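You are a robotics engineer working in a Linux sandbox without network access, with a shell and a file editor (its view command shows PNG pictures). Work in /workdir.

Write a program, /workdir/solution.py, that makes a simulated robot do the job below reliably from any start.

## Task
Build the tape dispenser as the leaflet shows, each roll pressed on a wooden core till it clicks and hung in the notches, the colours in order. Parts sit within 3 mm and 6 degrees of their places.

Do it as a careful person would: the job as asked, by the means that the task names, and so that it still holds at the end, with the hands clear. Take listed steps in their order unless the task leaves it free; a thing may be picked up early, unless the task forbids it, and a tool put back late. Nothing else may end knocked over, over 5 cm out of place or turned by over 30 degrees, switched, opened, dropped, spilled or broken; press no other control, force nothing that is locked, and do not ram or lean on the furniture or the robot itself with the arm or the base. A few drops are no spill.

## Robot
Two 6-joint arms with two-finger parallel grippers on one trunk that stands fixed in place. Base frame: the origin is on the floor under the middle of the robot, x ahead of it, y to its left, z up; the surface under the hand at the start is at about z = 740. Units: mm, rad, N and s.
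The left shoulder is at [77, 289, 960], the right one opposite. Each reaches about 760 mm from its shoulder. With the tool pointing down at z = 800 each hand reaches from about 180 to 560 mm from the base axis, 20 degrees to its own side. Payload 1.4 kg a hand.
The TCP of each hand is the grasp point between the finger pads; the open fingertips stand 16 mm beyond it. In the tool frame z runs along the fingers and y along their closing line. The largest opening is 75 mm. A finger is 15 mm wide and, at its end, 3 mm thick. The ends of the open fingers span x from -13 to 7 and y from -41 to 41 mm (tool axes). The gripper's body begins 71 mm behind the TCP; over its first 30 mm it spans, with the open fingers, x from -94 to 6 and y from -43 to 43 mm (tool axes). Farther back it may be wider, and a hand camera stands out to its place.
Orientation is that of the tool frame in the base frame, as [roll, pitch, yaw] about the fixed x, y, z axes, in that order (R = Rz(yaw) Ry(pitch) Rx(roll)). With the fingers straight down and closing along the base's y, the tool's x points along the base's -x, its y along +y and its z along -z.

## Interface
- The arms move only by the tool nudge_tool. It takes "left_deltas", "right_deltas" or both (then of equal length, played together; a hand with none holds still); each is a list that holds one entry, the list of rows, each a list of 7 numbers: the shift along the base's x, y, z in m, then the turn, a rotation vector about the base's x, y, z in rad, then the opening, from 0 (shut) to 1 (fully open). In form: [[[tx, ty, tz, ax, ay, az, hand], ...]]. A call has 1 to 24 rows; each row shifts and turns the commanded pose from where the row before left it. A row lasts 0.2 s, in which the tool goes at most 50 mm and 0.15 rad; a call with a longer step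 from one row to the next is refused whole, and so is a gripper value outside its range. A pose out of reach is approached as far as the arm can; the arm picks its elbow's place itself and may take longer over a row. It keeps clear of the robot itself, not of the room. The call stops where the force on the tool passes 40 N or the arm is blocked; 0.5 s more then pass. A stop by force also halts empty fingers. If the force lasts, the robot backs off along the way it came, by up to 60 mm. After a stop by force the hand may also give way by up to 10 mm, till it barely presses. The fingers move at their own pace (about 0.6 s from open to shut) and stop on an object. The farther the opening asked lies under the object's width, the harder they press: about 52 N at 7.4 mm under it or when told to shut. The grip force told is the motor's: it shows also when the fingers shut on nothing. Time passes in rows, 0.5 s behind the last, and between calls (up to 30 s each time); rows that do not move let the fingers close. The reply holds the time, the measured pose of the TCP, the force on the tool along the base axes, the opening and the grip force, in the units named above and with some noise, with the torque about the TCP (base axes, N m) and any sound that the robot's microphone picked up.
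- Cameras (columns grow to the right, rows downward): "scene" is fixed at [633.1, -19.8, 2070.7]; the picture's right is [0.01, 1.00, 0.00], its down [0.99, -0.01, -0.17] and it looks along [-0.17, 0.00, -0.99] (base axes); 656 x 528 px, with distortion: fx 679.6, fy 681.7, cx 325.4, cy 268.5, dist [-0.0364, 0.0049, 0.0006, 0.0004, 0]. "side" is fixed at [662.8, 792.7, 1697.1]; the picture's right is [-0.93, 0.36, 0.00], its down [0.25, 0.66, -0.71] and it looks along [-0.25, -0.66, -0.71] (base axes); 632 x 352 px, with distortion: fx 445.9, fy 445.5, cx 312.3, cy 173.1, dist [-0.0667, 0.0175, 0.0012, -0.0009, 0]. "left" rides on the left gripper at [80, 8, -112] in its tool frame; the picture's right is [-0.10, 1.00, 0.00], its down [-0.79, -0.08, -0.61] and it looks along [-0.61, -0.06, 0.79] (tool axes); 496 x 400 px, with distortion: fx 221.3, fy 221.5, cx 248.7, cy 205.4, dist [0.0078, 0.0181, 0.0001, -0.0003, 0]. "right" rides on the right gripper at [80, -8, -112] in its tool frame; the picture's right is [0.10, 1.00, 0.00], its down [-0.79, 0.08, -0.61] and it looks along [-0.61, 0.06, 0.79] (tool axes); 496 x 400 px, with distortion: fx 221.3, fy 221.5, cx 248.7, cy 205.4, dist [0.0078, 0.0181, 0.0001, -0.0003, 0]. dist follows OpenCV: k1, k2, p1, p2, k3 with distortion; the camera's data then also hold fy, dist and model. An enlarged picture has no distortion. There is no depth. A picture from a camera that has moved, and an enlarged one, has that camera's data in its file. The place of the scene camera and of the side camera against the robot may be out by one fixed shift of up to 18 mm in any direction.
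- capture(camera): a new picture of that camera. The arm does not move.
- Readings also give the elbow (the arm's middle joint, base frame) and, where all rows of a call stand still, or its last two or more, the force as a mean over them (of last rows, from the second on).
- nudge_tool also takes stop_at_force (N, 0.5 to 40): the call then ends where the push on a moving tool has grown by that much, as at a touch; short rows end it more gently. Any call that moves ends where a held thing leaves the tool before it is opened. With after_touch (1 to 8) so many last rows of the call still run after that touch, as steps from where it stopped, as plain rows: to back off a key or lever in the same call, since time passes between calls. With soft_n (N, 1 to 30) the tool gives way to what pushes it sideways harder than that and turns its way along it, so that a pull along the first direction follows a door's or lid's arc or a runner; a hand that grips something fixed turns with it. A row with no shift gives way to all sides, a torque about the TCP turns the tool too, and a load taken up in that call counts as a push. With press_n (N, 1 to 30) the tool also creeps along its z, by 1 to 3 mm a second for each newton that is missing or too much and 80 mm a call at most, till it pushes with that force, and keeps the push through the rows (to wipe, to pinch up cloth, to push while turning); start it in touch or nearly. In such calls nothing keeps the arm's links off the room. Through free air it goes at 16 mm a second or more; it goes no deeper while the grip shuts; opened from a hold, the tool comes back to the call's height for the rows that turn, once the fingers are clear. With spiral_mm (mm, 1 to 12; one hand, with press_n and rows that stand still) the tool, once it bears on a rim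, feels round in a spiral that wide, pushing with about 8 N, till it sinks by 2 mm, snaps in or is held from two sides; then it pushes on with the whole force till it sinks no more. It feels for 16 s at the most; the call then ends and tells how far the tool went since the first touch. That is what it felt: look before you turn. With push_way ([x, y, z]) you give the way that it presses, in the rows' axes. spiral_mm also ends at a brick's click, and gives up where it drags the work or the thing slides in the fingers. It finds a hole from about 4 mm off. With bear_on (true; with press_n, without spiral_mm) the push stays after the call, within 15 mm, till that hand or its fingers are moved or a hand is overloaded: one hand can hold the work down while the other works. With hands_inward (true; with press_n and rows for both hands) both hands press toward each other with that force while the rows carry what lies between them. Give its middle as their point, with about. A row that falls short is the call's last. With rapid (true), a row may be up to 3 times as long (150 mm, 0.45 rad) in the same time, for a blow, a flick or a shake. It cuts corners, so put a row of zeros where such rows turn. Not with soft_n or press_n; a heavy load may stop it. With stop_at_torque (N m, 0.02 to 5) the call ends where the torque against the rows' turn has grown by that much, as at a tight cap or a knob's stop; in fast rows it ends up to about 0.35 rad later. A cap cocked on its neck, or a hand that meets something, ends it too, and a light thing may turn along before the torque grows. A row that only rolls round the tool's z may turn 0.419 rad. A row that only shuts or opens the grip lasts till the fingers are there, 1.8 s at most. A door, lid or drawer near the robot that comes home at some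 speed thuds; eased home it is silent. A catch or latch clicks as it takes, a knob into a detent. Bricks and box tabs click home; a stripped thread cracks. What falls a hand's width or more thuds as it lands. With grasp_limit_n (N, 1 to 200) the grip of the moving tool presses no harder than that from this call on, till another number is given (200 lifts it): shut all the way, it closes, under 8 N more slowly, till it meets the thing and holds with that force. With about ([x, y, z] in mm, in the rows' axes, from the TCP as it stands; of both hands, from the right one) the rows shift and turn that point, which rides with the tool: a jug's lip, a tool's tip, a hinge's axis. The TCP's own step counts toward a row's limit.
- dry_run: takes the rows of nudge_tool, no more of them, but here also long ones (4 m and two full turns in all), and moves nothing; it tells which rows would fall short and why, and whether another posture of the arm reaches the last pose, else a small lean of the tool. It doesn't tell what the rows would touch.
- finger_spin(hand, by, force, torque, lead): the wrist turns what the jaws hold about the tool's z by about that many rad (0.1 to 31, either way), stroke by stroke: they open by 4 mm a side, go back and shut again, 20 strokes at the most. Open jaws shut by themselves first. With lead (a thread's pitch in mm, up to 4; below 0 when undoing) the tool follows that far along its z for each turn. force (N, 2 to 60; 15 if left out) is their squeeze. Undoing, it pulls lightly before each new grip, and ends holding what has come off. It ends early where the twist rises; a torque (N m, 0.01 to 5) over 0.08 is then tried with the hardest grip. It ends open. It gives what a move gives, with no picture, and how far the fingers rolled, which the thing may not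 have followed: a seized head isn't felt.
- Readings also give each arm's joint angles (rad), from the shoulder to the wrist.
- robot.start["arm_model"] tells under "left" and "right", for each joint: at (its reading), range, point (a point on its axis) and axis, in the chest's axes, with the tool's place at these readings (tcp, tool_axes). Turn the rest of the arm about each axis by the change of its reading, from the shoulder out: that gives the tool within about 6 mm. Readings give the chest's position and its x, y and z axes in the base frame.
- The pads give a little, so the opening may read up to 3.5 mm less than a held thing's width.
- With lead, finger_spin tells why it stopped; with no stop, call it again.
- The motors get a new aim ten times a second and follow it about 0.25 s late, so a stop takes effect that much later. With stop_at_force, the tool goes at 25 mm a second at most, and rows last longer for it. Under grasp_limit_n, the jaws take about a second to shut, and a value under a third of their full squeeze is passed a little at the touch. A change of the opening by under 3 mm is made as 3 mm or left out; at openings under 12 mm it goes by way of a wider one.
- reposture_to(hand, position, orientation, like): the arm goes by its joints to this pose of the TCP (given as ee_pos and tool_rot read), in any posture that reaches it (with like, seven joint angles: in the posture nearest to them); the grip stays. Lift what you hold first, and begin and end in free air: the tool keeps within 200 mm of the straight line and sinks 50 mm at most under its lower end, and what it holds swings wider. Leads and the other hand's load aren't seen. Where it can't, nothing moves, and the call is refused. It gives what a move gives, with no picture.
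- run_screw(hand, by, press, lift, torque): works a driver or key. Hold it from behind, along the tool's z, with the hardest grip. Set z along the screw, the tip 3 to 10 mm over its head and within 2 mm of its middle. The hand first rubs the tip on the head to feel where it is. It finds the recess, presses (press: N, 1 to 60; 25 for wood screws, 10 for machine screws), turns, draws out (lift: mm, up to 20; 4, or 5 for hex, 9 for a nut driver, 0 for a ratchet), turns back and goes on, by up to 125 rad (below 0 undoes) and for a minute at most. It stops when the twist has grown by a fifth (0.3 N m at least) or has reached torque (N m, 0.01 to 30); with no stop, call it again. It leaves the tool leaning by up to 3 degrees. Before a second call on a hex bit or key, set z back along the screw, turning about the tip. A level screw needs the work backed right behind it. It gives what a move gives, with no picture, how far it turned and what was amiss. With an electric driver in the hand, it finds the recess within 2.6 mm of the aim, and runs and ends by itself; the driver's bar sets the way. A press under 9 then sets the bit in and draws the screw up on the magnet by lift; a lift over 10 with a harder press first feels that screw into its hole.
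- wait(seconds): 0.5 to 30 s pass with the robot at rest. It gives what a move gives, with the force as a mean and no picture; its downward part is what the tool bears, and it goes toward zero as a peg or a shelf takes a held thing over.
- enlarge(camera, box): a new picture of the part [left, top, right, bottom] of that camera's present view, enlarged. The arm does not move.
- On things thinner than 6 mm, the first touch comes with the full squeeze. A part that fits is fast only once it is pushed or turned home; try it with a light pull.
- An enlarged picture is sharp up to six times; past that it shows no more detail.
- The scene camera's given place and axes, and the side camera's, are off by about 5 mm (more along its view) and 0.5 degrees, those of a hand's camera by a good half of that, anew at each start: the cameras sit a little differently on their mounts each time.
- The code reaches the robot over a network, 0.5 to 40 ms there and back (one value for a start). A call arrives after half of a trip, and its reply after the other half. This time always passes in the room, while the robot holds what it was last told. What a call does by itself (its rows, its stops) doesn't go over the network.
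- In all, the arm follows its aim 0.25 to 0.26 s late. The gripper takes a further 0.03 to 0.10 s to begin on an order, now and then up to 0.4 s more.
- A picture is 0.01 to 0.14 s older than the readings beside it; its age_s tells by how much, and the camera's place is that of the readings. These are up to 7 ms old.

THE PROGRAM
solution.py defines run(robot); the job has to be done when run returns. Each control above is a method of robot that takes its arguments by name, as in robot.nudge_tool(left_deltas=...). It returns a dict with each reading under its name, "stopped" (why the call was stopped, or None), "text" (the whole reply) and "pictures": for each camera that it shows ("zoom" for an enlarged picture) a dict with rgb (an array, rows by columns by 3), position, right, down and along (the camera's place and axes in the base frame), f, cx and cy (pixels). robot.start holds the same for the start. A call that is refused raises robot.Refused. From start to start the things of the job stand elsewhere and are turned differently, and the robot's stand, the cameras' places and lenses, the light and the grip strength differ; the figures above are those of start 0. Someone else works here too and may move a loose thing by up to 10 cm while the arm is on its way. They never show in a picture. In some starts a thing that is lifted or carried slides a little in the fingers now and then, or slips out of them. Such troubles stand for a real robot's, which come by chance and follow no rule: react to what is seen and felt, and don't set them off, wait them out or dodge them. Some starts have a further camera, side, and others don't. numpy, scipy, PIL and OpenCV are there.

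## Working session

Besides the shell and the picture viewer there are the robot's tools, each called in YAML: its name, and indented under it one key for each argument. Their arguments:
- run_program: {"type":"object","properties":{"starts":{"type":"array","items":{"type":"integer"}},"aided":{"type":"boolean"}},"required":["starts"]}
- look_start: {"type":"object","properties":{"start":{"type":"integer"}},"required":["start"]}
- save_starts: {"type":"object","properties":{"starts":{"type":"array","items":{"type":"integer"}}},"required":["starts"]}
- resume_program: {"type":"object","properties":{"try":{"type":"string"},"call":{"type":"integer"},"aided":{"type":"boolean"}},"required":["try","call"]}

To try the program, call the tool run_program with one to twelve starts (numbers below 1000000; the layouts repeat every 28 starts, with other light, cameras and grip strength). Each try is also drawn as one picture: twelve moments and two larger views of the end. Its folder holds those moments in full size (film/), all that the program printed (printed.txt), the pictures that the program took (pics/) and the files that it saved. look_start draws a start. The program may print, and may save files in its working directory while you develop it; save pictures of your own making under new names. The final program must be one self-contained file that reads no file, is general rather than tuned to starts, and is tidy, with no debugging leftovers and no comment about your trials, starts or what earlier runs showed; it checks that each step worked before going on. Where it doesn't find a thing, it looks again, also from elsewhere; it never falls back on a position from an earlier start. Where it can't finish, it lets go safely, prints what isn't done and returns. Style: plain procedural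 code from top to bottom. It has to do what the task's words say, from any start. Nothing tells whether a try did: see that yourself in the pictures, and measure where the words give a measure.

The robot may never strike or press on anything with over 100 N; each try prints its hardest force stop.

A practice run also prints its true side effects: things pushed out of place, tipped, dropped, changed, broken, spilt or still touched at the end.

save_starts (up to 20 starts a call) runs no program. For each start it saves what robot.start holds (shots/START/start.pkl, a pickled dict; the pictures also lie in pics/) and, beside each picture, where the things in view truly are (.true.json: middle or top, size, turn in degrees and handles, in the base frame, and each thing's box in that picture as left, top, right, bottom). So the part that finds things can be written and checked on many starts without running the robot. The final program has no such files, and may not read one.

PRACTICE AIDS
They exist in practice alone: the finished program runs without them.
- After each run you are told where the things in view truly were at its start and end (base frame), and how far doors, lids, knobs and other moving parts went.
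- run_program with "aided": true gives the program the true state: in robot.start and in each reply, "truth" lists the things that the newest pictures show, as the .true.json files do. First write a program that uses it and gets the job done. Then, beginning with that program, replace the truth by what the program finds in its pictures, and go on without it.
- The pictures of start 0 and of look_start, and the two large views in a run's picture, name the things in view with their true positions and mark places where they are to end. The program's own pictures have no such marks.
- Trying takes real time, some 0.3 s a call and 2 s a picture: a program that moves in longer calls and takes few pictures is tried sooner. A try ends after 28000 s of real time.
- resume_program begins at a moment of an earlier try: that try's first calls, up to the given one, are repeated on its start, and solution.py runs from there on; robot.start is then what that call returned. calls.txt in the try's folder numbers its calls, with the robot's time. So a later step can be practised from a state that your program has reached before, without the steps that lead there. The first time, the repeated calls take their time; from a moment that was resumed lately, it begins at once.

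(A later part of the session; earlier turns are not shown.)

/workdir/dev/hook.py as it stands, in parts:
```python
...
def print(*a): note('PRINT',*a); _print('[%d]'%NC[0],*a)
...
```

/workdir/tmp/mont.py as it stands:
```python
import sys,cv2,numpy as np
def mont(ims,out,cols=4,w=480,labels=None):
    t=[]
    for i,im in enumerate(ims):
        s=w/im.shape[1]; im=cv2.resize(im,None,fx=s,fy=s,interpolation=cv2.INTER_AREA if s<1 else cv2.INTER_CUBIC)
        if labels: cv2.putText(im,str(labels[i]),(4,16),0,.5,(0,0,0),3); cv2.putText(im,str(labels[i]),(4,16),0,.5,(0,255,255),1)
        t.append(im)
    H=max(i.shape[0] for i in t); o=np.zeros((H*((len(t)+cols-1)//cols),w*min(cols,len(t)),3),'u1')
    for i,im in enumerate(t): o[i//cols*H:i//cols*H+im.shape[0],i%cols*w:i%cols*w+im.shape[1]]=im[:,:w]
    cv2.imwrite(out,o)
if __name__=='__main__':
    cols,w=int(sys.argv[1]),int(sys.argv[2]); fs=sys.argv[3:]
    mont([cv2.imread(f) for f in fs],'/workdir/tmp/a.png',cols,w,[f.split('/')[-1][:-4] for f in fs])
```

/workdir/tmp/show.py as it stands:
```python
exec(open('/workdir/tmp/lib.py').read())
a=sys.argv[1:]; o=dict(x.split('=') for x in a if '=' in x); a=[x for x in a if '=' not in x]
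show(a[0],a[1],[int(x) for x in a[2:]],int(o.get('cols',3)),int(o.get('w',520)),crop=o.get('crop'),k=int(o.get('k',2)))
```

```bash
cd /workdir && cat tmp/seat.py; cat tmp/lib.py; python tmp/seat.py 027 cheek 6 | head -80
```

```text
exec(open('/workdir/tmp/lib.py').read())
import re,glob
run=sys.argv[1]; what=sys.argv[2] if len(sys.argv)>2 else 'cheek'
for d in sorted(glob.glob('/workdir/runs/%s_*'%run)):
    L=open(d+'/debug.txt').read().split('\n'); cur=None; out=[]; k=0
    for i,l in enumerate(L):
        m=re.match(r'  pick (\w+) (.*?)  ',l)
        if m: cur=m[2]; arm=m[1][0]; k=0
        m=re.match(r'   -> tilt (\d+)',l)
        if m: tilt=m[1]
        if l.startswith('  bear_down') and cur and what in cur:
            j=i+1
            while not L[j].startswith('   ->'): j+=1
            f=lambda s:np.array([float(v) for v in re.findall(r'-?\d+\.?\d*',s)])
            a,b=f(L[i-1]),f(L[j]); k+=1
            if len(a)>=6 and k<=int(sys.argv[3] if len(sys.argv)>3 else 2): out.append('%s%s#%d (%.1f %.1f)->(%.1f %.1f %.1f|%.1f)'%(arm,tilt,k,a[0],a[1],b[0],b[1],b[2],b[3]))
    print(d[-3:],'  '.join(out))
import sys,glob,pickle,json,time; sys.path.insert(0,'/workdir/tmp')
from mont import mont
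for _f in sorted(glob.glob('/workdir/src/*.py')): exec(compile(open(_f).read(),_f,'exec'))
np.set_printoptions(precision=2,suppress=True,linewidth=200)
def load_start(s): return pickle.load(open(f'/workdir/shots/{s}/start.pkl','rb'))
def truths(s):
    th={}
    for f in glob.glob(f'/workdir/shots/{s%28}/pics/*.true.json'):
        for t in json.load(open(f))['things']: th[(t['name'],tuple(t['centre']))]=t
    return list(th.values())
def bench_truth(s):
    r=[t for t in truths(s) if t['name']=='combed rail'][0]
    return flat(*r['centre'][:2],np.radians(r['yaw']),740)@shift(-125,-70)
def bgr(p): return np.clip(p.rgb[...,::-1],0,255).astype('u1').copy()
def ortho(p,low,high,step=1,z=0): return np.clip(sample(p.rgb,project(p,plane_points(low,high,step,z)))[::-1,:,::-1],0,255).astype('u1').copy()
def rect(p,O,U,V,ur,vr,res=.15,tick=5):
    us=np.arange(*ur,res);vs=np.arange(vr[1],vr[0],-res);A,B=np.meshgrid(us,vs)
    X=np.array(O,float)+A[...,None]*np.array(U,float)+B[...,None]*np.array(V,float)
    o=np.clip(sample(p.rgb,project(p,X))[...,::-1],0,255).astype('u1').copy()
    for a in np.arange(np.ceil(ur[0]/tick)*tick,ur[1],tick):
        for b in np.arange(np.ceil(vr[0]/tick)*tick,vr[1],tick):
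            cv2.circle(o,(int(round((a-ur[0])/res)),int(round((vr[1]-b)/res))),1,(255,0,255),-1)
        if a%(2*tick)==0: cv2.putText(o,'%d'%a,(int((a-ur[0])/res)-10,o.shape[0]-3),0,.4,(255,0,255),1)
    for b in np.arange(np.ceil(vr[0]/tick)*tick,vr[1],tick):
        if b%(2*tick)==0: cv2.putText(o,'%d'%b,(0,int((vr[1]-b)/res)+4),0,.4,(255,0,255),1)
    return o
def load_log(run,s=None):
    L=pickle.load(open(glob.glob(f'/workdir/runs/{run}*/log.pkl' if s is None else f'/workdir/runs/{run}_start{s}/log.pkl')[0],'rb'))
    for e in L:
        if 'pic' in e:
            p=e['pic']; p.rgb=cv2.imdecode(p.rgb,1)[...,::-1].astype('f4'); p.chroma=None; p.hand=hand_solids(p.pose@inverse(e['eye']),e['width']) if 'eye' in e else []
    return L
S15=[2,4,5,7,9,11,12,13,15,19,21,27]
def tiles_of(L): return [e['pic'] for e in L if e['kind']=='scene' and e['cam']=='scene'][1:7]
def mosaic(tiles,low=(-60,-60),high=(720,450),step=1,z=0):
    P=plane_points(low,high,step,z); out=np.zeros(P.shape[:2]+(3,),'f4'); best=np.full(P.shape[:2],0.)
    for p in tiles:
        px=project(p,P); d=np.minimum(px,p.size-1-px).min(-1); m=d>best; out[m]=sample(p.rgb,px)[m]; best[m]=d[m]
    return np.clip(out[::-1,:,::-1],0,255).astype('u1').copy()

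def overlay(p,things,k=2,crop=None,blockers=None):
    im=cv2.resize(bgr(p),None,fx=k,fy=k,interpolation=cv2.INTER_CUBIC); allp=[]
    for t in things:
        if t.shape.edges is None: continue
        S=edge_samples(p,t.shape,t.pose,[b for b in (things if blockers is None else blockers) if b is not t])
        for q in S.pixels: cv2.circle(im,tuple(np.rint((q+.5)*k-.5).astype(int)),1,(255,0,255),-1)
    if crop is not None:
        px=(project(p,apply(crop.pose,crop.shape.corners))+.5)*k; c=(px.min(0)+px.max(0))/2; r=np.ptp(px,axis=0).max()/2*1.3
        im=cv2.warpAffine(im,np.array([[1,0,r-c[0]],[0,1,r-c[1]]]).round(),(int(2*r),int(2*r)))
    return im
def scene_of(run,s):
    L=load_log(run,s); job.things=[]; job.scene=L[0]['pic']; T=tiles_of(L); find_mat(job.scene); refine_scene(T); return L,T

def things_of(e): return [new_thing(n,eval(s),p) for n,s,p in e['things'] if s]
def entry(L,n): return [e for e in L if e['kind']=='sight' and e['pic'].n==n][0]
def show(run,s,ns,cols=3,w=520,out='tmp/a.png',crop=None,k=2):
    L=load_log(run,s); ims=[]; lab=[]
    for n in ns:
        e=entry(L,n); p=e['pic']; TH=things_of(e)
        im=cv2.resize(bgr(p),None,fx=k,fy=k,interpolation=cv2.INTER_CUBIC); last=None
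        for f in e['fits']:
            sh=eval(f['shape']); p.pose=f['camera']; p.hand=hand_solids(p.pose@inverse(e['eye']),e['width'])
            S=edge_samples(p,sh,f['pose'],[b for b in TH if not(b.shape is sh and np.abs(b.pose-f['first']).max()<8)])
            for q in S.pixels: cv2.circle(im,tuple(np.rint((q+.5)*k-.5).astype(int)),1,(255,0,255) if f['name']==e['held'] else (255,255,0),-1)
            if crop and crop in f['name']: last=(project(p,apply(f['pose'],sh.corners))+.5)*k
        if not e['fits']: im=overlay(p,TH,k)
        if last is not None:
            c=(last.min(0)+last.max(0))/2; r=np.ptp(last,axis=0).max()/2*1.4
            im=cv2.warpAffine(im,np.array([[1,0,r-c[0]],[0,1,r-c[1]]]).round(),(int(2*r),int(2*r)))
        ims.append(im); lab.append(n)
    mont(ims,out,cols,w,lab)
112 l19#1 (0.6 0.2)->(-0.3 0.0 4.4|-0.0)  l19#2 (0.2 0.9)->(0.0 -0.1 -1.1|-0.0)  l29#1 (0.4 -0.7)->(0.4 -0.9 -0.4|-0.3)  l30#1 (0.3 -0.7)->(0.1 -0.2 -0.5|-0.1)  l29#1 (0.5 0.3)->(0.3 -0.2 -0.6|-0.1)  l39#1 (-0.4 -0.0)->(0.6 0.3 -0.9|0.2)
113 l44#1 (-0.5 -0.7)->(0.7 2.8 6.0|0.9)  l44#2 (-0.3 -0.1)->(0.2 2.0 6.1|0.7)  l44#3 (0.1 0.7)->(1.0 3.2 8.9|0.9)  l44#4 (-0.6 0.4)->(0.1 1.6 11.2|0.4)  l44#5 (-0.4 0.6)->(0.9 2.5 6.5|0.8)  l44#6 (0.3 0.1)->(0.4 1.9 0.0|0.5)  l49#1 (-0.3 0.4)->(0.4 1.3 5.1|0.6)  l49#2 (0.1 -0.4)->(0.9 -0.9 -0.8|-0.0)  l50#1 (0.2 0.3)->(0.4 0.2 -0.9|-0.1)  l54#1 (-0.4 0.6)->(0.2 4.4 6.1|1.4)  l54#2 (-0.5 -0.5)->(0.0 5.6 6.4|1.5)  l54#3 (0.1 -0.1)->(-0.2 4.5 6.0|1.5)  l54#4 (0.3 -0.0)->(0.3 4.6 6.2|1.3)  l54#5 (0.2 0.1)->(0.3 3.6 6.2|1.2)  l54#6 (-0.2 0.2)->(0.7 1.7 5.5|0.6)
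114 l39#1 (-0.3 -0.2)->(-0.5 -0.5 -1.2|0.2)  l40#1 (0.0 0.5)->(-0.2 -0.1 -0.7|0.1)  l45#1 (0.4 -0.4)->(0.1 0.1 -0.9|0.2)  l50#1 (-0.3 -0.1)->(-0.0 -0.1 -0.5|0.3)  l54#1 (-0.4 -0.1)->(-0.8 2.3 5.2|1.1)  l54#2 (0.5 -0.6)->(0.0 0.4 0.2|0.1)
115 l50#1 (-0.2 -0.7)->(0.7 1.4 6.5|0.5)  l50#2 (-0.5 -0.3)->(-0.1 0.7 6.5|0.4)  l50#3 (0.4 -0.4)->(-0.0 2.9 6.4|1.2)  l50#4 (-0.4 -0.5)->(1.0 3.7 8.5|1.2)  l50#5 (0.2 -0.6)->(-0.2 2.5 6.5|1.0)  l50#6 (-0.7 -0.1)->(0.4 1.3 6.7|0.5)  l50#1 (0.0 -0.1)->(1.0 -0.8 -0.4|-0.2)  l55#1 (0.5 0.6)->(-0.4 -0.1 -0.3|0.2)  l54#1 (0.6 0.8)->(-0.7 4.2 6.1|1.3)  l54#2 (0.0 -0.4)->(0.5 3.0 6.4|1.0)  l54#3 (-0.6 0.2)->(-0.3 -1.2 -0.2|0.1)
116 l39#1 (-0.3 0.2)->(0.6 -0.6 -1.1|-0.0)  l40#1 (-0.0 -0.6)->(0.3 -0.1 -1.0|0.2)  l44#1 (0.3 -0.2)->(0.3 0.1 -1.2|0.2)  l49#1 (-0.3 0.1)->(0.2 -0.3 -0.9|0.1)  l55#1 (0.0 0.8)->(-0.5 3.9 6.7|1.6)  l55#2 (0.4 0.2)->(-0.3 3.7 6.0|1.5)  l55#3 (0.1 -0.4)->(-0.4 4.9 6.3|1.6)  l55#4 (-0.1 -0.5)->(-0.8 4.4 8.1|1.4)  l55#5 (-0.1 -0.4)->(0.2 4.5 6.4|1.5)  l55#6 (0.5 0.8)->(-0.0 1.8 5.3|0.7)
119 l29#1 (0.1 0.4)->(-0.2 0.0 -0.4|0.0)  l39#1 (-0.3 0.2)->(-0.5 0.5 -0.1|0.2)  l39#1 (0.6 -0.3)->(-0.2 -0.2 -0.2|0.1)  l44#1 (-0.1 0.7)->(-0.4 -0.1 -0.4|0.0)  l49#1 (0.2 -0.1)->(0.1 -1.0 -0.1|-0.3)
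121 l38#1 (0.3 -0.4)->(0.2 -0.5 -0.6|-0.0)  l40#1 (0.2 0.1)->(0.3 -0.1 -0.7|0.2)  l50#1 (0.5 0.7)->(1.1 2.4 5.8|0.9)  l50#2 (-0.6 -0.2)->(0.1 0.4 5.7|0.2)  l50#3 (-0.6 0.8)->(-1.1 2.4 5.0|0.8)  l50#4 (-0.4 -0.3)->(0.3 0.9 4.5|0.4)  l50#5 (0.5 -0.2)->(0.9 1.4 4.2|1.1)  l50#6 (0.1 -0.3)->(0.0 0.8 4.3|0.6)
123 
125 l29#1 (-0.3 -0.3)->(-1.8 -0.4 -0.6|0.1)  l19#1 (-0.4 0.3)->(-0.6 -2.3 -3.2|-0.3)  l20#1 (0.5 -0.1)->(0.1 0.1 -0.4|0.0)  l9#1 (-0.1 -0.3)->(-0.8 -0.7 0.2|-0.4)  l9#1 (0.2 0.4)->(-0.4 -0.6 0.4|-0.0)
126 
128 l9#1 (0.5 0.2)->(-0.2 -0.3 -0.4|0.0)  l9#1 (0.3 -0.2)->(-0.1 -0.2 -0.5|-0.1)  l10#1 (0.6 -0.6)->(0.4 -0.4 -0.5|-0.2)  l9#1 (0.2 0.5)->(0.0 -0.3 0.5|-0.1)  l9#1 (-0.4 -0.6)->(-0.1 -0.8 0.7|-0.3)
129 l49#1 (0.2 -0.6)->(0.1 -0.9 -0.7|0.0)  l50#1 (-0.1 -0.6)->(-0.1 1.9 6.1|0.9)  l50#2 (0.6 -0.1)->(0.3 0.2 5.2|0.6)  l50#3 (-0.1 -0.4)->(0.2 -0.8 -0.3|-0.0)  l55#1 (-0.4 0.2)->(0.1 4.2 6.8|1.6)  l55#2 (-0.4 -0.5)->(-0.1 2.2 6.0|1.3)  l55#3 (0.3 0.1)->(0.3 5.0 6.7|1.5)  l55#4 (0.5 -0.0)->(0.6 4.1 6.7|1.8)  l55#5 (0.1 -0.0)->(0.6 4.9 6.8|1.9)  l55#6 (0.3 -0.6)->(0.0 0.8 0.4|0.2)  l54#1 (0.2 -0.2)->(0.5 1.8 6.2|1.2)  l54#2 (-0.2 -0.5)->(-0.3 0.2 0.4|0.3)  l59#1 (-0.4 -0.5)->(-0.4 5.2 7.0|1.8)  l59#2 (0.6 -0.2)->(-0.3 5.3 7.5|2.0)  l59#3 (0.1 -0.2)->(-0.8 5.0 6.9|1.8)  l59#4 (0.5 0.2)->(-0.4 4.5 7.2|1.5)  l59#5 (-0.2 0.4)->(-0.1 5.1 7.1|1.7)  l59#6 (0.2 0.4)->(0.1 3.4 6.6|1.5)
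```

```bash
cd /workdir && grep -n "fit_part\|PRINT" runs/027_start121/debug.txt | head -20; awk 'NR>=175 && NR<=260' runs/027_start121/debug.txt | cut -c1-170 | grep -v "fit cheek"
```

```text
45:fit_part cheek  (call 73, t 194, real 481)
81:fit_part cheek  (call 100, t 244, real 514)
116:fit_part cheek  (call 126, t 280, real 541)
252:PRINT mishap: the cheek does not go into the base
253:fit_part cheek  (call 212, t 388, real 636)
373:PRINT mishap: the cheek does not go into the base
374:fit_part cheek  (call 291, t 486, real 728)
504:PRINT mishap: the cheek does not go into the base
505:fit_part cheek  (call 358, t 565, real 802)
630:PRINT mishap: the cheek does not go into the base
631:PRINT not done: gave up
      hold [0.3 0.0 -0.4 | -0.0 0.6 -0.0] ERR [ 1.58 -0.29 -0.25] tilt 1/0.3
      fit base 0.83/412 [0.2 -0.8 -0.0 | -0.0 -0.0 0.0] +- [0.1 0.2 0.1] ERR [ 0.14 -0.04 -0.2 ] tilt 0/0.1
    sight 171 left n=377 jump [0.3 0.0 0.2 | -0.0 -0.0 -0.0] tcp [307.8 116.5  66.6] w 9.1
      hold [0.3 0.0 -0.4 | -0.0 0.6 -0.0] ERR [ 1.02 -0.3  -0.57] tilt 0/0.1
      fit base 0.85/406 [-0.2 0.7 0.0 | 0.0 0.0 -0.1] +- [0.1 0.2 0.1] ERR [ 0.34  0.68 -0.2 ] tilt 0/0.2
    sight 175 left n=448 jump [-0.3 -0.1 -0.1 | -0.0 0.0 0.0] tcp [306.8 118.5  59.4] w 9.1
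      hold [1.3 0.0 -1.6 | 0.0 2.7 0.0] ERR [ 2.03 -0.13 -1.48] tilt 0/1.9
      fit base 0.85/392 [-0.0 0.3 0.0 | 0.0 0.0 0.1] +- [0.1 0.3 0.1] ERR [ 0.44  0.93 -0.17] tilt 0/0.2
    sight 182 left n=359 jump [-0.1 0.5 0.6 | 0.1 0.0 -0.0] tcp [308.3 120.7  59. ] w 9.1
      hold [1.3 -0.0 -1.6 | 0.0 2.7 -0.0] ERR [ 1.4   0.32 -1.65] tilt 3/0.5
      fit base 0.85/387 [0.1 0.0 0.0 | 0.0 0.0 -0.1] +- [0.1 0.3 0.1] ERR [ 0.57  0.86 -0.17] tilt 0/0.2
   -> [-0.6 0.8 11.0 | 0.3 0.2 0.1]
  bear_down left 3.0  (call 182, t 349, real 599)
   -> [-1.1 2.4 5.0 | 0.8 0.4 -0.3] F [-4.  1.  6.]
  line_up left  (call 184, t 354, real 602)
    sight 186 left n=351 jump [-0.4 0.0 0.0 | 0.0 0.0 0.1] tcp [306.3 120.9  96.5] w 9.1
      hold [1.3 0.0 -1.6 | -0.0 2.7 0.0] ERR [ 2.57  0.13 -2.47] tilt 3/0.2
      fit base 0.84/380 [0.4 -1.1 -0.0 | 0.0 -0.0 0.1] +- [0.1 0.2 0.1] ERR [ 0.32 -0.27 -0.21] tilt 0/0.2
    sight 188 left n=284 jump [0.3 0.0 0.3 | 0.0 -0.0 -0.0] tcp [306.7 119.9  67.9] w 9.1
      hold [1.3 -0.0 -1.6 | -0.0 2.7 0.0] ERR [ 1.96 -0.01 -2.2 ] tilt 2/0.3
      fit base 0.85/393 [-0.2 1.1 0.0 | 0.0 0.0 -0.1] +- [0.1 0.2 0.1] ERR [ 0.72  0.74 -0.17] tilt 0/0.2
    sight 190 left n=426 jump [-0.2 -0.2 -0.3 | -0.1 -0.0 0.1] tcp [305.9 120.9  58.8] w 9.1
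      hold [1.3 -0.0 -1.6 | -0.0 2.7 -0.0] ERR [ 1.97  0.24 -2.04] tilt 2/0.2
      fit base 0.85/378 [-0.1 0.1 0.0 | 0.0 0.0 0.2] +- [0.1 0.3 0.1] ERR [ 0.71  0.82 -0.16] tilt 0/0.2
   -> [-0.4 -0.3 10.8 | -0.2 -0.2 0.1]
  bear_down left 3.0  (call 190, t 359, real 609)
   -> [0.3 0.9 4.5 | 0.4 -0.2 0.1] F [-2.  3.  6.]
  line_up left  (call 192, t 364, real 613)
    sight 194 left n=363 jump [0.1 -0.4 -0.6 | -0.1 -0.0 0.0] tcp [308.6 121.6  98.3] w 9.1
      hold [1.3 0.0 -1.6 | 0.0 2.7 -0.0] ERR [ 2.66  0.02 -2.26] tilt 3/0.3
      fit base 0.82/307 [1.6 -1.6 0.0 | 0.0 -0.0 0.4] +- [0.1 0.3 0.1] ERR [-0.13  0.06 -0.16] tilt 0/0.2
    sight 196 left n=273 jump [-0.1 0.3 0.7 | 0.1 0.0 -0.0] tcp [309.5 120.   67.8] w 9.1
      hold [1.3 0.0 -1.6 | 0.0 2.7 0.0] ERR [ 1.96  0.13 -2.05] tilt 3/0.4
      fit base 0.85/393 [-0.1 1.0 -0.0 | 0.0 0.0 -0.0] +- [0.1 0.2 0.1] ERR [ 0.27  1.02 -0.16] tilt 0/0.2
    sight 198 left n=377 jump [0.0 -0.1 -0.1 | -0.0 -0.0 0.0] tcp [309.7 120.4  57.7] w 9.1
      hold [1.3 0.0 -1.6 | -0.0 2.7 -0.0] ERR [ 1.79  0.2  -1.76] tilt 2/0.0
      fit base 0.85/379 [-0.1 0.3 0.0 | 0.0 0.0 0.0] +- [0.1 0.3 0.1] ERR [ 0.28  1.34 -0.13] tilt 0/0.2
   -> [0.5 -0.2 9.8 | -0.2 -0.1 0.0]
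  bear_down left 3.0  (call 198, t 369, real 619)
   -> [0.9 1.4 4.2 | 1.1 0.0 -0.3] F [-3.  3.  6.]
  line_up left  (call 200, t 373, real 622)
    sight 202 left n=366 jump [-0.2 0.0 0.1 | -0.0 -0.0 0.0] tcp [308.1 118.   97.9] w 9.1
      hold [1.3 0.0 -1.6 | 0.0 2.7 0.0] ERR [ 2.96 -0.2  -1.92] tilt 3/0.6
      fit base 0.83/337 [1.7 -1.6 -0.0 | -0.0 -0.0 0.4] +- [0.1 0.2 0.1] ERR [ 0.25 -0.22 -0.15] tilt 0/0.2
    sight 204 left n=315 jump [0.2 -0.1 0.0 | -0.0 -0.0 -0.0] tcp [308.2 116.4  69. ] w 9.1
      hold [1.3 0.0 -1.6 | -0.0 2.7 -0.0] ERR [ 2.23 -0.28 -2.72] tilt 3/0.4
      fit base 0.85/394 [-0.2 1.0 0.0 | 0.0 0.0 0.0] +- [0.1 0.2 0.1] ERR [ 0.59  0.77 -0.14] tilt 0/0.2
    sight 210 left n=405 jump [-0.2 0.1 0.2 | 0.0 0.0 0.0] tcp [308.7 116.7  58.5] w 9.1
      hold [1.3 0.0 -1.6 | -0.0 2.7 0.0] ERR [ 2.11  0.38 -1.82] tilt 3/0.3
      fit base 0.85/378 [-0.1 0.3 0.0 | 0.0 0.0 0.1] +- [0.1 0.3 0.1] ERR [ 0.64  1.03 -0.12] tilt 0/0.2
   -> [0.1 -0.3 10.5 | 0.1 0.0 0.0]
  bear_down left 3.0  (call 210, t 384, real 632)
   -> [0.0 0.8 4.3 | 0.6 0.2 -0.1] F [-5.  2.  7.]
PRINT mishap: the cheek does not go into the base
fit_part cheek  (call 212, t 388, real 636)
  line_up left  (call 212, t 388, real 636)
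    sight 214 left n=391 jump [-0.2 0.1 0.1 | 0.0 0.0 0.0] tcp [308.8 117.8  98.6] w 9.1
      hold [1.3 -0.0 -1.6 | -0.0 2.7 0.0] ERR [ 2.17  0.14 -2.08] tilt 3/0.5
      fit base 0.84/328 [1.1 -1.5 -0.0 | 0.0 -0.0 0.2] +- [0.1 0.2 0.1] ERR [ 0.15 -0.1  -0.15] tilt 0/0.2
    sight 216 left n=299 jump [0.2 -0.0 0.2 | -0.0 -0.0 -0.0] tcp [309.4 117.   67.8] w 9.1
```

```bash
cd /workdir && awk 'NR>=116 && NR<=182' runs/027_start121/debug.txt | cut -c1-170 | grep -v "fit base"; python tmp/show.py 027 121 141 145 175 198 crop=cheek k=4 w=450 cols=4
```

```text
fit_part cheek  (call 126, t 280, real 541)
  pick left cheek  (call 126, t 280, real 541)
    sight 129 left n=155 jump [-0.1 0.3 0.6 | 0.1 0.0 0.0] tcp [108.8 181.2  98.7] w 24.2
      fit cheek 0.69/235 [0.2 -0.1 0.0 | 0.0 -0.2 -0.2] +- [0.3 0.5 0.2] ERR [ 0.47 -0.15  0.01] tilt 0/0.2
    sight 131 left n=176 jump [0.6 0.0 -0.3 | -0.0 -0.1 -0.0] tcp [111.  179.9  78.5] w 24.2
      fit cheek 0.74/235 [0.2 -0.1 -0.0 | 0.0 0.0 -0.1] +- [0.3 0.7 0.2] ERR [ 0.71 -0.28  0.01] tilt 0/0.2
      glide 50 q3 1.00 miss [0.8 -0.7 -5.2 | -0.3 -0.2 0.0]
    sight 138 left n=144 jump [-0.6 -0.3 -0.4 | -0.0 0.0 0.1] tcp [109.9 179.5  91. ] w 9.2
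      fit cheek 0.68/156 [0.1 -0.1 0.1 | -0.0 0.3 -0.1] +- [0.5 0.1 0.8] ERR [ 0.72 -0.87 -0.89] tilt 1/0.7
      fit cheek 0.70/157 [1.0 -0.1 -1.2 | 0.0 1.9 -0.0] +- [0.8 0.1 1.1] ERR [ 1.88 -0.81 -2.49] tilt 1/2.2
      hold [0.3 -0.1 -0.4 | -0.0 0.6 -0.1] ERR [ 0.72 -0.87 -0.89] tilt 1/0.7
   -> tilt 50 w 9.2 in-hand [0.3 -0.1 -0.4 | -0.0 0.6 -0.1]
  line_up left  (call 138, t 296, real 550)
    sight 140 left n=462 jump [-0.1 -0.3 -0.4 | -0.1 -0.0 0.0] tcp [305.8 118.5 100.9] w 9.2
      fit cheek 0.70/151 [0.2 -0.1 -0.3 | 0.0 0.5 -0.0] +- [0.5 0.1 0.8] ERR [ 1.02 -0.48 -1.06] tilt 1/0.2
      fit cheek 0.70/156 [2.3 -0.0 -2.7 | 0.0 1.1 -0.0] +- [0.7 0.1 1. ] ERR [ 3.21 -0.37 -3.64] tilt 1/0.8
      hold [0.3 -0.0 -0.4 | 0.0 0.6 0.0] ERR [ 0.76 -0.35 -0.69] tilt 1/0.4
    sight 142 left n=351 jump [0.1 0.3 0.6 | 0.1 0.0 -0.0] tcp [306.3 118.4  67.7] w 9.2
      fit cheek 0.55/151 [0.1 -0.1 0.0 | 0.0 0.5 -0.0] +- [0.5 0.1 0.9] ERR [ 0.83 -0.   -0.42] tilt 1/0.5
      fit cheek 0.59/155 [0.6 -0.1 -0.7 | 0.0 1.4 -0.0] +- [0.8 0.1 1.3] ERR [ 1.53  0.03 -1.33] tilt 1/1.5
      hold [0.3 -0.0 -0.4 | -0.0 0.6 0.0] ERR [ 0.69  0.09 -0.37] tilt 1/0.1
    sight 148 left n=455 jump [0.1 0.2 0.3 | 0.0 -0.0 -0.0] tcp [306.9 119.3  57.8] w 9.2
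      fit cheek 0.50/153 [0.1 -0.1 0.1 | -0.0 0.3 -0.0] +- [0.5 0.1 0.9] ERR [ 0.62  0.13 -0.31] tilt 1/0.2
      fit cheek 0.57/153 [1.1 -0.0 -1.2 | 0.0 2.2 0.0] +- [0.9 0.1 1.3] ERR [ 1.88  0.21 -1.97] tilt 1/2.0
      hold [0.3 0.0 -0.4 | 0.0 0.6 0.0] ERR [ 0.5   0.21 -0.31] tilt 1/0.3
   -> [0.5 0.7 10.0 | 0.1 -0.2 -0.1]
  bear_down left 3.0  (call 148, t 308, real 563)
   -> [1.1 2.4 5.8 | 0.9 -0.1 -0.4] F [-0.  2.  8.]
  line_up left  (call 150, t 313, real 567)
    sight 152 left n=423 jump [-0.7 -0.3 -0.4 | -0.1 0.0 0.1] tcp [304.7 117.4  96.2] w 9.2
      fit cheek 0.64/154 [0.0 -0.1 -0.1 | -0.0 0.3 -0.0] +- [0.5 0.1 0.9] ERR [ 1.78 -0.38 -0.9 ] tilt 0/0.2
      fit cheek 0.68/154 [1.2 -0.0 -1.7 | 0.0 2.4 -0.0] +- [0.8 0.1 1.2] ERR [ 3.25 -0.3  -2.95] tilt 0/2.3
      hold [0.3 0.0 -0.4 | -0.0 0.6 -0.0] ERR [ 1.7  -0.26 -0.77] tilt 0/0.1
    sight 154 left n=351 jump [0.4 0.2 0.3 | 0.0 -0.0 -0.1] tcp [307.9 117.3  66.9] w 9.2
      fit cheek 0.53/153 [0.0 -0.1 0.1 | -0.0 0.3 -0.0] +- [0.5 0.1 0.9] ERR [ 0.3  -0.02 -0.08] tilt 0/0.2
      fit cheek 0.57/154 [0.9 -0.0 -1.1 | 0.0 2.1 0.0] +- [0.9 0.1 1.3] ERR [ 1.47  0.06 -1.67] tilt 0/1.9
      hold [0.3 -0.0 -0.4 | 0.0 0.6 0.0] ERR [ 0.24  0.06 -0.13] tilt 0/0.2
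    sight 156 left n=454 jump [0.5 0.2 0.4 | 0.0 -0.1 -0.0] tcp [307.  118.8  58.4] w 9.2
      fit cheek 0.49/153 [0.1 -0.1 -0.0 | 0.0 0.3 -0.0] +- [0.5 0.1 1. ] ERR [ 1.18 -0.19 -0.41] tilt 0/0.4
      fit cheek 0.55/153 [1.2 0.0 -1.6 | 0.0 2.4 0.0] +- [0.8 0.1 1.2] ERR [ 2.63 -0.11 -2.34] tilt 0/2.4
      hold [0.3 -0.0 -0.4 | 0.0 0.6 -0.0] ERR [ 1.09 -0.12 -0.34] tilt 0/0.3
    sight 165 left n=475 jump [-0.4 -0.2 -0.3 | -0.0 0.0 0.0] tcp [305.8 119.   57.6] w 9.1
      fit cheek 0.64/153 [-0.0 -0.0 0.2 | 0.0 0.4 0.0] +- [0.5 0.1 0.9] ERR [ 0.8  -0.08 -0.08] tilt 0/0.3
      fit cheek 0.64/151 [0.2 0.0 -0.0 | 0.0 1.0 0.0] +- [0.8 0.1 1.2] ERR [ 1.17 -0.06 -0.45] tilt 0/0.9
      hold [0.3 -0.0 -0.4 | -0.0 0.6 -0.0] ERR [ 0.79 -0.08 -0.25] tilt 0/0.1
   -> [-0.6 -0.2 9.7 | -0.1 0.1 -0.0]
  bear_down left 3.0  (call 165, t 329, real 581)
   -> [0.1 0.4 5.7 | 0.2 0.1 -0.0] F [-2.  4.  7.]
  line_up left  (call 167, t 334, real 584)
    sight 169 left n=435 jump [-0.3 -0.0 -0.1 | -0.0 0.0 0.0] tcp [307.8 117.7  98. ] w 9.1
      fit cheek 0.74/151 [0.1 -0.1 -0.2 | -0.0 0.4 -0.0] +- [0.5 0.1 0.8] ERR [ 1.74 -0.37 -0.49] tilt 1/0.1
      fit cheek 0.75/151 [0.4 -0.1 -0.5 | -0.0 0.9 -0.0] +- [0.6 0.1 1. ] ERR [ 2.11 -0.35 -0.92] tilt 1/0.6
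      hold [0.3 0.0 -0.4 | -0.0 0.6 -0.0] ERR [ 1.58 -0.29 -0.25] tilt 1/0.3
    sight 171 left n=377 jump [0.3 0.0 0.2 | -0.0 -0.0 -0.0] tcp [307.8 116.5  66.6] w 9.1
      fit cheek 0.61/151 [0.1 -0.1 0.1 | 0.0 0.5 -0.0] +- [0.5 0.1 0.9] ERR [ 1.15 -0.36 -0.59] tilt 0/0.4
      fit cheek 0.60/151 [0.4 -0.0 -0.2 | 0.0 1.1 -0.0] +- [0.7 0.1 1.1] ERR [ 1.54 -0.33 -1.02] tilt 0/1.0
      hold [0.3 0.0 -0.4 | -0.0 0.6 -0.0] ERR [ 1.02 -0.3  -0.57] tilt 0/0.1
    sight 175 left n=448 jump [-0.3 -0.1 -0.1 | -0.0 0.0 0.0] tcp [306.8 118.5  59.4] w 9.1Traceback (most recent call last):
  File "/workdir/tmp/show.py", line 3, in <module>
    show(a[0],a[1],[int(x) for x in a[2:]],int(o.get('cols',3)),int(o.get('w',520)),crop=o.get('crop'),k=int(o.get('k',2)))
    ~~~~^^^^^^^^^^^^^^^^^^^^^^^^^^^^^^^^^^^^^^^^^^^^^^^^^^^^^^^^^^^^^^^^^^^^^^^^^^^^^^^^^^^^^^^^^^^^^^^^^^^^^^^^^^^^^^^^^^^
  File "<string>", line 59, in show
  File "<string>", line 55, in entry
IndexError: list index out of range
```

```bash
cd /workdir && python tmp/show.py 027 121 140 148 175 198 crop=cheek k=4 w=480 cols=4
```

```text
(no output)
```

View /workdir/tmp/a.png

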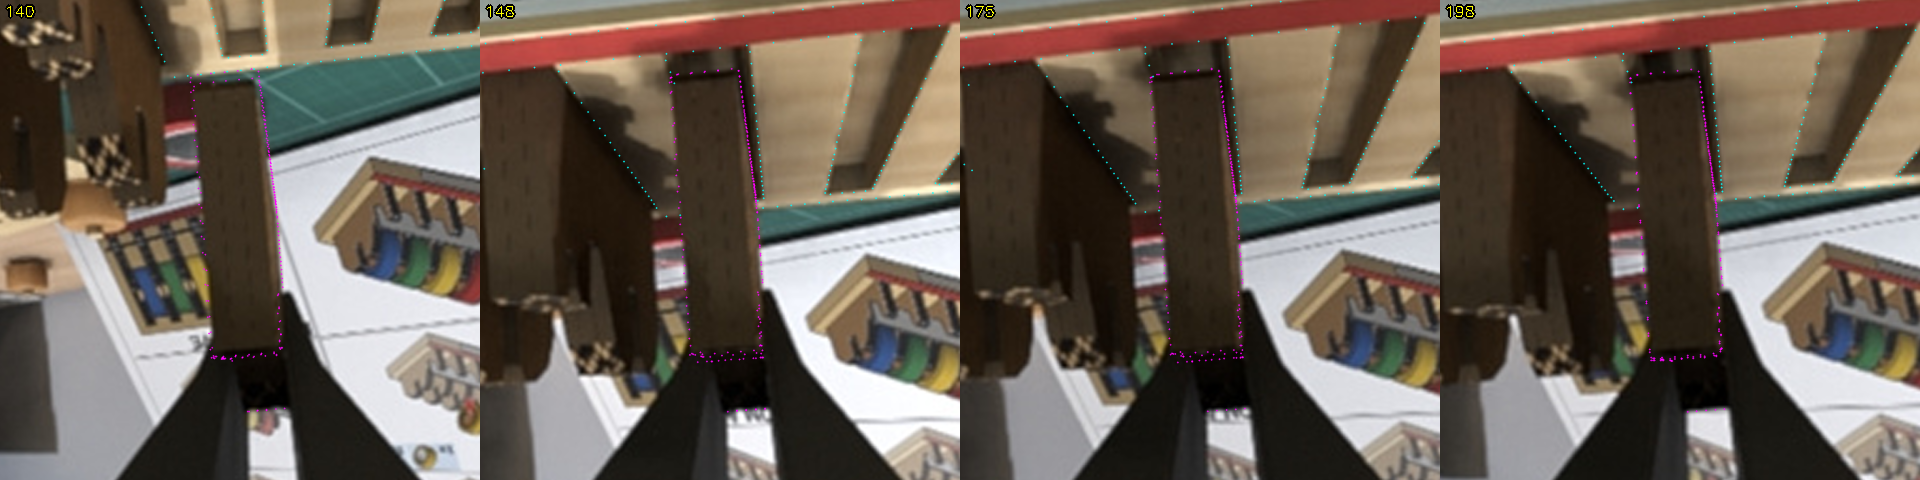

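```bash
cd /workdir && cat > tmp/holds.py <<'E'
import re,glob,sys,numpy as np
from collections import defaultdict
np.set_printoptions(precision=2,suppress=True,linewidth=200)
D=defaultdict(list)
for d in sorted(glob.glob('/workdir/runs/%s_*'%sys.argv[1])):
    L=open(d+'/debug.txt').read().split('\n')
    for i,l in enumerate(L):
        if l.startswith('      hold') and 'fit' in L[i-1] and 'fit' in L[i-2]:
            def P(s):
                m=re.match(r' *fit (.*?) (\d\.\d+)/(\d+) \[(.*?)\] \+- \[(.*?)\] ERR \[(.*?)\] tilt (\w+)/(.*)',s)
                return m and (m[1].split()[-1],float(m[2]),int(m[3]),np.array(m[4].replace('|','').split(),float),np.array(m[6].split(),float))
            a,b=P(L[i-2]),P(L[i-1])
            if a and b: D[a[0]+('_n' if a[2]<170 else '')].append((a[1],b[1]-a[1],np.linalg.norm(b[3][:3]),abs(b[3][4]),np.linalg.norm(a[4][[0,2]]),np.linalg.norm(b[4][[0,2]]),int(d[-3:]),i))
for k,v in D.items():
    v=np.array(v); print(k,len(v),'kept score pct',np.percentile(v[:,0],[0,5,50]),'gain',np.percentile(v[:,1],[50,90,99,100]),'move',np.percentile(v[:,2],[50,90,100]),'err kept',np.percentile(v[:,4],[50,90,100]),'slid',np.percentile(v[:,5],[50,90,100]))
    for r in v[np.argsort(-v[:,1])[:4]]: print('    ',r)
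E
python tmp/holds.py 027
```

```text
cheek 198 kept score pct [0.38 0.43 0.65] gain [0.   0.03 0.07 0.1 ] move [ 1.33  2.62 10.79] err kept [1.39 2.12 3.77] slid [ 1.91  3.42 11.7 ]
     [  0.64   0.1    2.82   4.3    1.65   1.02 113.   174.  ]
     [  0.46   0.09  10.79   9.4    1.67  11.7  125.    83.  ]
     [  0.41   0.07   1.94   4.     1.36   3.39 112.    76.  ]
     [  0.61   0.06   2.19   3.     0.54   1.28 113.   135.  ]
rail_n 24 kept score pct [0.71 0.73 0.78] gain [0.   0.01 0.02 0.02] move [1.53 2.58 3.08] err kept [0.56 1.45 1.73] slid [1.11 3.52 5.04]
     [  0.76   0.02   2.77   2.2    0.72   1.69 112.   242.  ]
     [  0.71   0.01   1.94   0.8    0.65   1.85 112.   236.  ]
     [  0.8    0.01   2.06   2.     1.04   2.32 114.   286.  ]
     [  0.73   0.01   3.01   0.5    0.78   1.15 114.   280.  ]
core_n 102 kept score pct [0.44 0.55 0.63] gain [0.   0.01 0.06 0.16] move [1.33 2.55 5.33] err kept [1.57 2.65 3.38] slid [2.37 3.77 5.17]
     [  0.5    0.16   2.52   6.8    2.28   2.45 125.   590.  ]
     [  0.54   0.06   0.7    4.     2.66   3.05 125.   606.  ]
     [  0.55   0.06   0.7    4.     2.54   3.01 125.   611.  ]
     [  0.54   0.05   1.02   3.7    1.36   1.35 125.   596.  ]
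cheek_n 369 kept score pct [0.49 0.56 0.69] gain [0.   0.03 0.06 0.08] move [ 1.39  2.3  11.27] err kept [1.53 3.05 4.71] slid [ 1.41  3.28 11.11]
     [  0.54   0.08   1.56   2.1    0.81   2.51 121.   184.  ]
     [  0.5    0.07   1.63   2.2    0.69   2.72 121.   141.  ]
     [  0.55   0.07   0.17   0.8    1.09   1.07 129.   283.  ]
     [  0.56   0.07   1.3    1.5    0.55   0.67 116.   415.  ]
base 10 kept score pct [0.74 0.74 0.78] gain [0. 0. 0. 0.] move [0.2  1.3  1.71] err kept [0.38 1.39 1.62] slid [0.37 1.41 1.7 ]
     [  0.78   0.     0.3    0.3    0.38   0.39 114.    30.  ]
     [  0.8    0.     0.     0.     0.45   0.45 114.    36.  ]
     [  0.78   0.     0.14   0.1    0.37   0.37 116.    35.  ]
     [  0.76   0.     0.1    0.     0.28   0.28 116.    41.  ]
roll 109 kept score pct [0.54 0.65 0.77] gain [0.   0.   0.01 0.01] move [0.46 1.09 1.5 ] err kept [0.63 1.41 4.86] slid [0.63 1.56 4.33]
     [  0.8    0.01   1.5    1.9    0.37   0.79 114.   539.  ]
     [  0.76   0.01   0.1    0.7    0.32   0.33 116.   955.  ]
     [  0.79   0.01   1.25   0.9    0.82   0.41 125.   658.  ]
     [  0.79   0.01   1.08   0.     0.33   0.5  125.   640.  ]
roll_n 79 kept score pct [0.52 0.59 0.67] gain [0.   0.01 0.04 0.06] move [0.92 2.6  4.27] err kept [0.86 1.97 2.81] slid [1.17 2.26 4.36]
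     [   0.52    0.06    3.99    1.      0.21    4.36  116.   1017.  ]
     [  0.59   0.03   3.1    0.     1.68   1.48 128.   950.  ]
     [  0.59   0.02   2.18   0.5    0.59   1.66 125.   564.  ]
     [  0.62   0.01   1.33   0.4    1.05   2.38 114.   604.  ]
rail 6 kept score pct [0.75 0.76 0.8 ] gain [0.01 0.01 0.01 0.01] move [1.19 1.69 1.71] err kept [1.67 2.17 2.23] slid [2.44 3.3  3.46]
     [  0.75   0.01   1.71   2.2    0.94   2.37 119.   216.  ]
     [  0.8    0.01   1.68   2.2    2.12   3.46 119.   227.  ]
     [  0.8    0.01   1.17   0.1    1.74   0.66 128.   243.  ]
     [  0.8    0.     1.22   2.8    2.23   3.15 119.   222.  ]
```

```bash
cd /workdir && ls -t tmp/*.py | head -30; grep -l find_loose tmp/*.py; cat tmp/t9.py; grep -n "PRINT\|search\|END" runs/027_start123/debug.txt; grep -c . runs/027_start123/debug.txt; sed -n 1,200p src/b_camera.py | grep -n "^def \|^[A-Z_, ]* ="
```

```text
tmp/holds.py
tmp/t1.py
tmp/b_alt.py
tmp/t9.py
tmp/t8.py
tmp/t7.py
tmp/t6.py
tmp/t2.py
tmp/t5.py
tmp/t4.py
tmp/t3.py
tmp/seat.py
tmp/t_base.py
tmp/e4.py
tmp/nb.py
tmp/far.py
tmp/t_plan.py
tmp/e3.py
tmp/refit.py
tmp/e2.py
tmp/tau.py
tmp/sends.py
tmp/gl.py
tmp/e1.py
tmp/lag2.py
tmp/lagfit.py
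tmp/t_gauge.py
tmp/t_fing2.py
tmp/t_fing.py
tmp/ed.py
tmp/t_find.py
tmp/t_per.py
exec(open('/workdir/tmp/lib.py').read())
import os
if not os.path.exists('tmp/held.pkl'):
  H={}
  for s in '112 113 114 115 116 119 121 125 128 129'.split():
    L=pickle.load(open(f'runs/027_start{s}/log.pkl','rb')); g=0; last=None
    for e in L:
        if e['kind']!='sight': continue
        key=(e['held'],e['cam'])
        if key!=last: g+=1
        last=key
        if e['held'] and e['truth']:
            tr=e['truth']; tr=tr['things'] if isinstance(tr,dict) else tr; tool=e['pic'].pose@inverse(e['eye'])
            c=[apply(inverse(e['bench']),q['centre']) for q in tr if e['held'].replace(' roll',' tape') in q['name']]
            if c:
                c=min(c,key=lambda c:np.linalg.norm(c-tool[:3,3])); 
                if np.linalg.norm(c-tool[:3,3])<50: H.setdefault((s,g,e['held']),[]).append((e['pic'].n,c,e['pic'].pose,e['eye']))
  pickle.dump(H,open('tmp/held.pkl','wb'))
H=pickle.load(open('tmp/held.pkl','rb')); R={**pickle.load(open('tmp/res_a.pkl','rb')),**pickle.load(open('tmp/res_b.pkl','rb'))}
D={0:[],1:[]}
for (s,g,name),rows in H.items():
    rows=[r for r in rows if (s,r[0]) in R]
    if name!='cheek' or len(rows)<3: continue
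    for k in(0,1):
        loc=np.array([apply(rows[0][3]@inverse(R[s,n] if k else P),c) for n,c,P,eye in rows]); D[k]+=[loc[1:6].mean(0)-loc[0]]
for k in D: d=np.array(D[k]); print(k,len(d),'mean',d.mean(0),'sd',d.std(0),'max',abs(d).max(0))
23:search   (call 63, t 146, real 157)
43:PRINT not done: not found: core
44:END call 152 t 616 real 913 cpu 319
44
3:TABLE_HEIGHT = 740.0
4:MAT_LOW, MAT_HIGH = np.array([-15.0, -25.0]), np.array([655.0, 265.0])
5:AREA_LOW, AREA_HIGH = np.array([-60.0, -60.0]), np.array([720.0, 450.0])
8:def prepare(raw):
23:def photograph(camera, box=None):
29:def project(picture, points):
34:def in_frame(picture, pixels, border=2):
38:def rays(picture, pixels):
42:def sample(image, pixels):
50:def plane_points(low, high, step, z=0.0):
55:def mat_mask(picture):
60:def grid_lines(picture):
84:def grid_guesses(lines, guess, spread):
103:def grid_fit(lines, camera, spread):
115:        J = np.c_[slope, np.cross(hit, slope)]
118:        H = J.T * weight @ J
125:def localise(picture, lines, guess, spread):
142:def find_mat(picture):
160:def bench_frame(picture):
167:def scene_tiles():
179:def refine_scene(tiles):
```

```bash
cd /workdir && cat tmp/t_find.py; cat src/b_camera.py | sed -n 140,191p; cat tmp/ed.py
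```

```text
exec(open('/workdir/tmp/lib.py').read())
for s in [int(a) for a in sys.argv[1:]] or S15:
    t0=time.time(); L,T=scene_of('015',s); bench=bench_frame(job.scene); lf=add_room(bench)
    find_leaflet(lf,T)
    job.jig=find_fixture('jig',JIG,T); rack=find_fixture('rack',FULL_RACK,T); holder=find_fixture('holder',FULL_HOLDER,T)
    base=new_thing('base',BASE,np.eye(4)); m=find_loose([base],T)
    P=T+([e['pic'] for e in L if e['kind']=='sight' and e['pic'].support] if s!=4 else [])
    t1=time.time()
    for c in TAPES: m+=find_loose([new_thing(c,ROLLS[c],np.eye(4))],P)
    m+=find_loose([new_thing('core',CORE,np.eye(4)) for _ in range(4)],P)
    I=inverse(bench_truth(s)); TR=[(t['name'],apply(I,t['centre']),t) for t in truths(s)]
    o=[]
    for t in job.things[4:]:
        c=apply(t.pose,t.shape.middle); k=[x for x in TR if t.name in x[0] and('base' in x[0])==(t.name=='base')]
        if k:
            x=min(k,key=lambda x:np.linalg.norm(x[1]-c)); o.append('%s %.1f%s'%(t.name,np.linalg.norm(x[1]-c),' t%d/%d'%(np.degrees(np.arccos(min(t.pose[2,2],1))),x[2]['tilt']) if x[2]['tilt'] or t.pose[2,2]<.99 else ''))
        else: o.append('%s(%d,%d)'%(t.name,*c[:2]))
    print(s,'%.0f+%.0fs'%(t1-t0,time.time()-t1),' '.join(o),'MISSING',[t.name for t in m])


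def find_mat(picture):
    """Sets the pose of a picture of the scene camera from the outline of the mat."""
    picture.pose = shift(z=-TABLE_HEIGHT) @ picture.told
    mask, step, best = mat_mask(picture), 4, (-np.inf, None)
    points = plane_points((-800, -800), (800, 800), step)
    size = ((MAT_HIGH - MAT_LOW) / step).round().astype(int)
    for yaw in np.radians(np.arange(-180, 0, 1.5)):
        frame = flat(400, 0, yaw)
        view = sample(mask, project(picture, apply(frame, points)))
        inner, outer = (cv2.boxFilter(view, -1, tuple(size + rim), normalize=False) for rim in (0, 16))
        _, score, _, (column, row) = cv2.minMaxLoc(2 * inner - outer)
        if score > best[0]:
            best = score, frame @ shift(*(points[row, column, :2] - (MAT_LOW + MAT_HIGH) / 2))
    if best[0] < 0.2 * size.prod():
        raise Trouble('the cutting mat is not in view')
    picture.pose = inverse(best[1]) @ picture.pose


def bench_frame(picture):
    """The frame of the mat in the base frame, by a picture of the scene camera."""
    middle = shift(*(MAT_LOW + MAT_HIGH) / 2)
    bench = picture.told @ inverse(picture.pose) @ middle
    return flat(*bench[:2, 3], yaw_of(bench), TABLE_HEIGHT) @ inverse(middle)


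def scene_tiles():
    """Enlarged pictures of the whole work area by the scene camera."""
    tiles, size = [], (AREA_HIGH - AREA_LOW) / (3, 2)
    for corner in plane_points(AREA_LOW, AREA_HIGH - 1, size).reshape(-1, 3):
        pixels = project(job.scene, corner + block((-15, size[0] + 15), (-15, size[1] + 15), (0, 30)))
        low, high = np.clip([pixels.min(0), pixels.max(0)], 0, job.scene.size)
        if np.all(high - low > 40):
            tiles.append(photograph('scene', np.r_[low, high]))
            tiles[-1].pose = job.scene.pose @ inverse(job.scene.told) @ tiles[-1].told
    return tiles


def refine_scene(tiles):
    """Sharpens the scene camera's pose on the grid in its enlarged pictures."""
    found = [grid_lines(tile) for tile in tiles]
    local = [lines[0] @ tile.told[:3, :3].T @ job.scene.told[:3, :3] for lines, tile in zip(found, tiles)]
    away = job.scene.pose[:3, 3] - (*(MAT_LOW + MAT_HIGH) / 2, 0)
    pivot = lever(away)
    pivot[:3, 2] = away / away[2]
    localise(job.scene, (np.concatenate(local, axis=1), np.concatenate([lines[1] for lines in found])),
             job.scene.pose, pivot @ np.diag([6, 6, 15, 0.008, 0.008, 0.015]) ** 2 @ pivot.T)
    for tile in tiles:
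        tile.pose = job.scene.pose @ inverse(job.scene.told) @ tile.told


def edit(p,*pairs):
    p=p if '/' in p else 'src/'+p
    s=open('/workdir/'+p).read()
    for a,b in pairs:
        assert s.count(a)==1,(p,a,s.count(a))
        s=s.replace(a,b)
    open('/workdir/'+p,'w').write(s)
def redo(p,name,new):
    """replace a whole top-level def"""
    import re
    p=p if '/' in p else 'src/'+p
    s=open('/workdir/'+p).read()
    m=re.search(r'^def %s\(.*?(?=^\S|\Z)'%name,s,re.S|re.M); assert m,name
    s=s[:m.start()]+(new.strip('\n')+'\n\n\n' if new.strip() else '')+s[m.end():]
    open('/workdir/'+p,'w').write(s)
```

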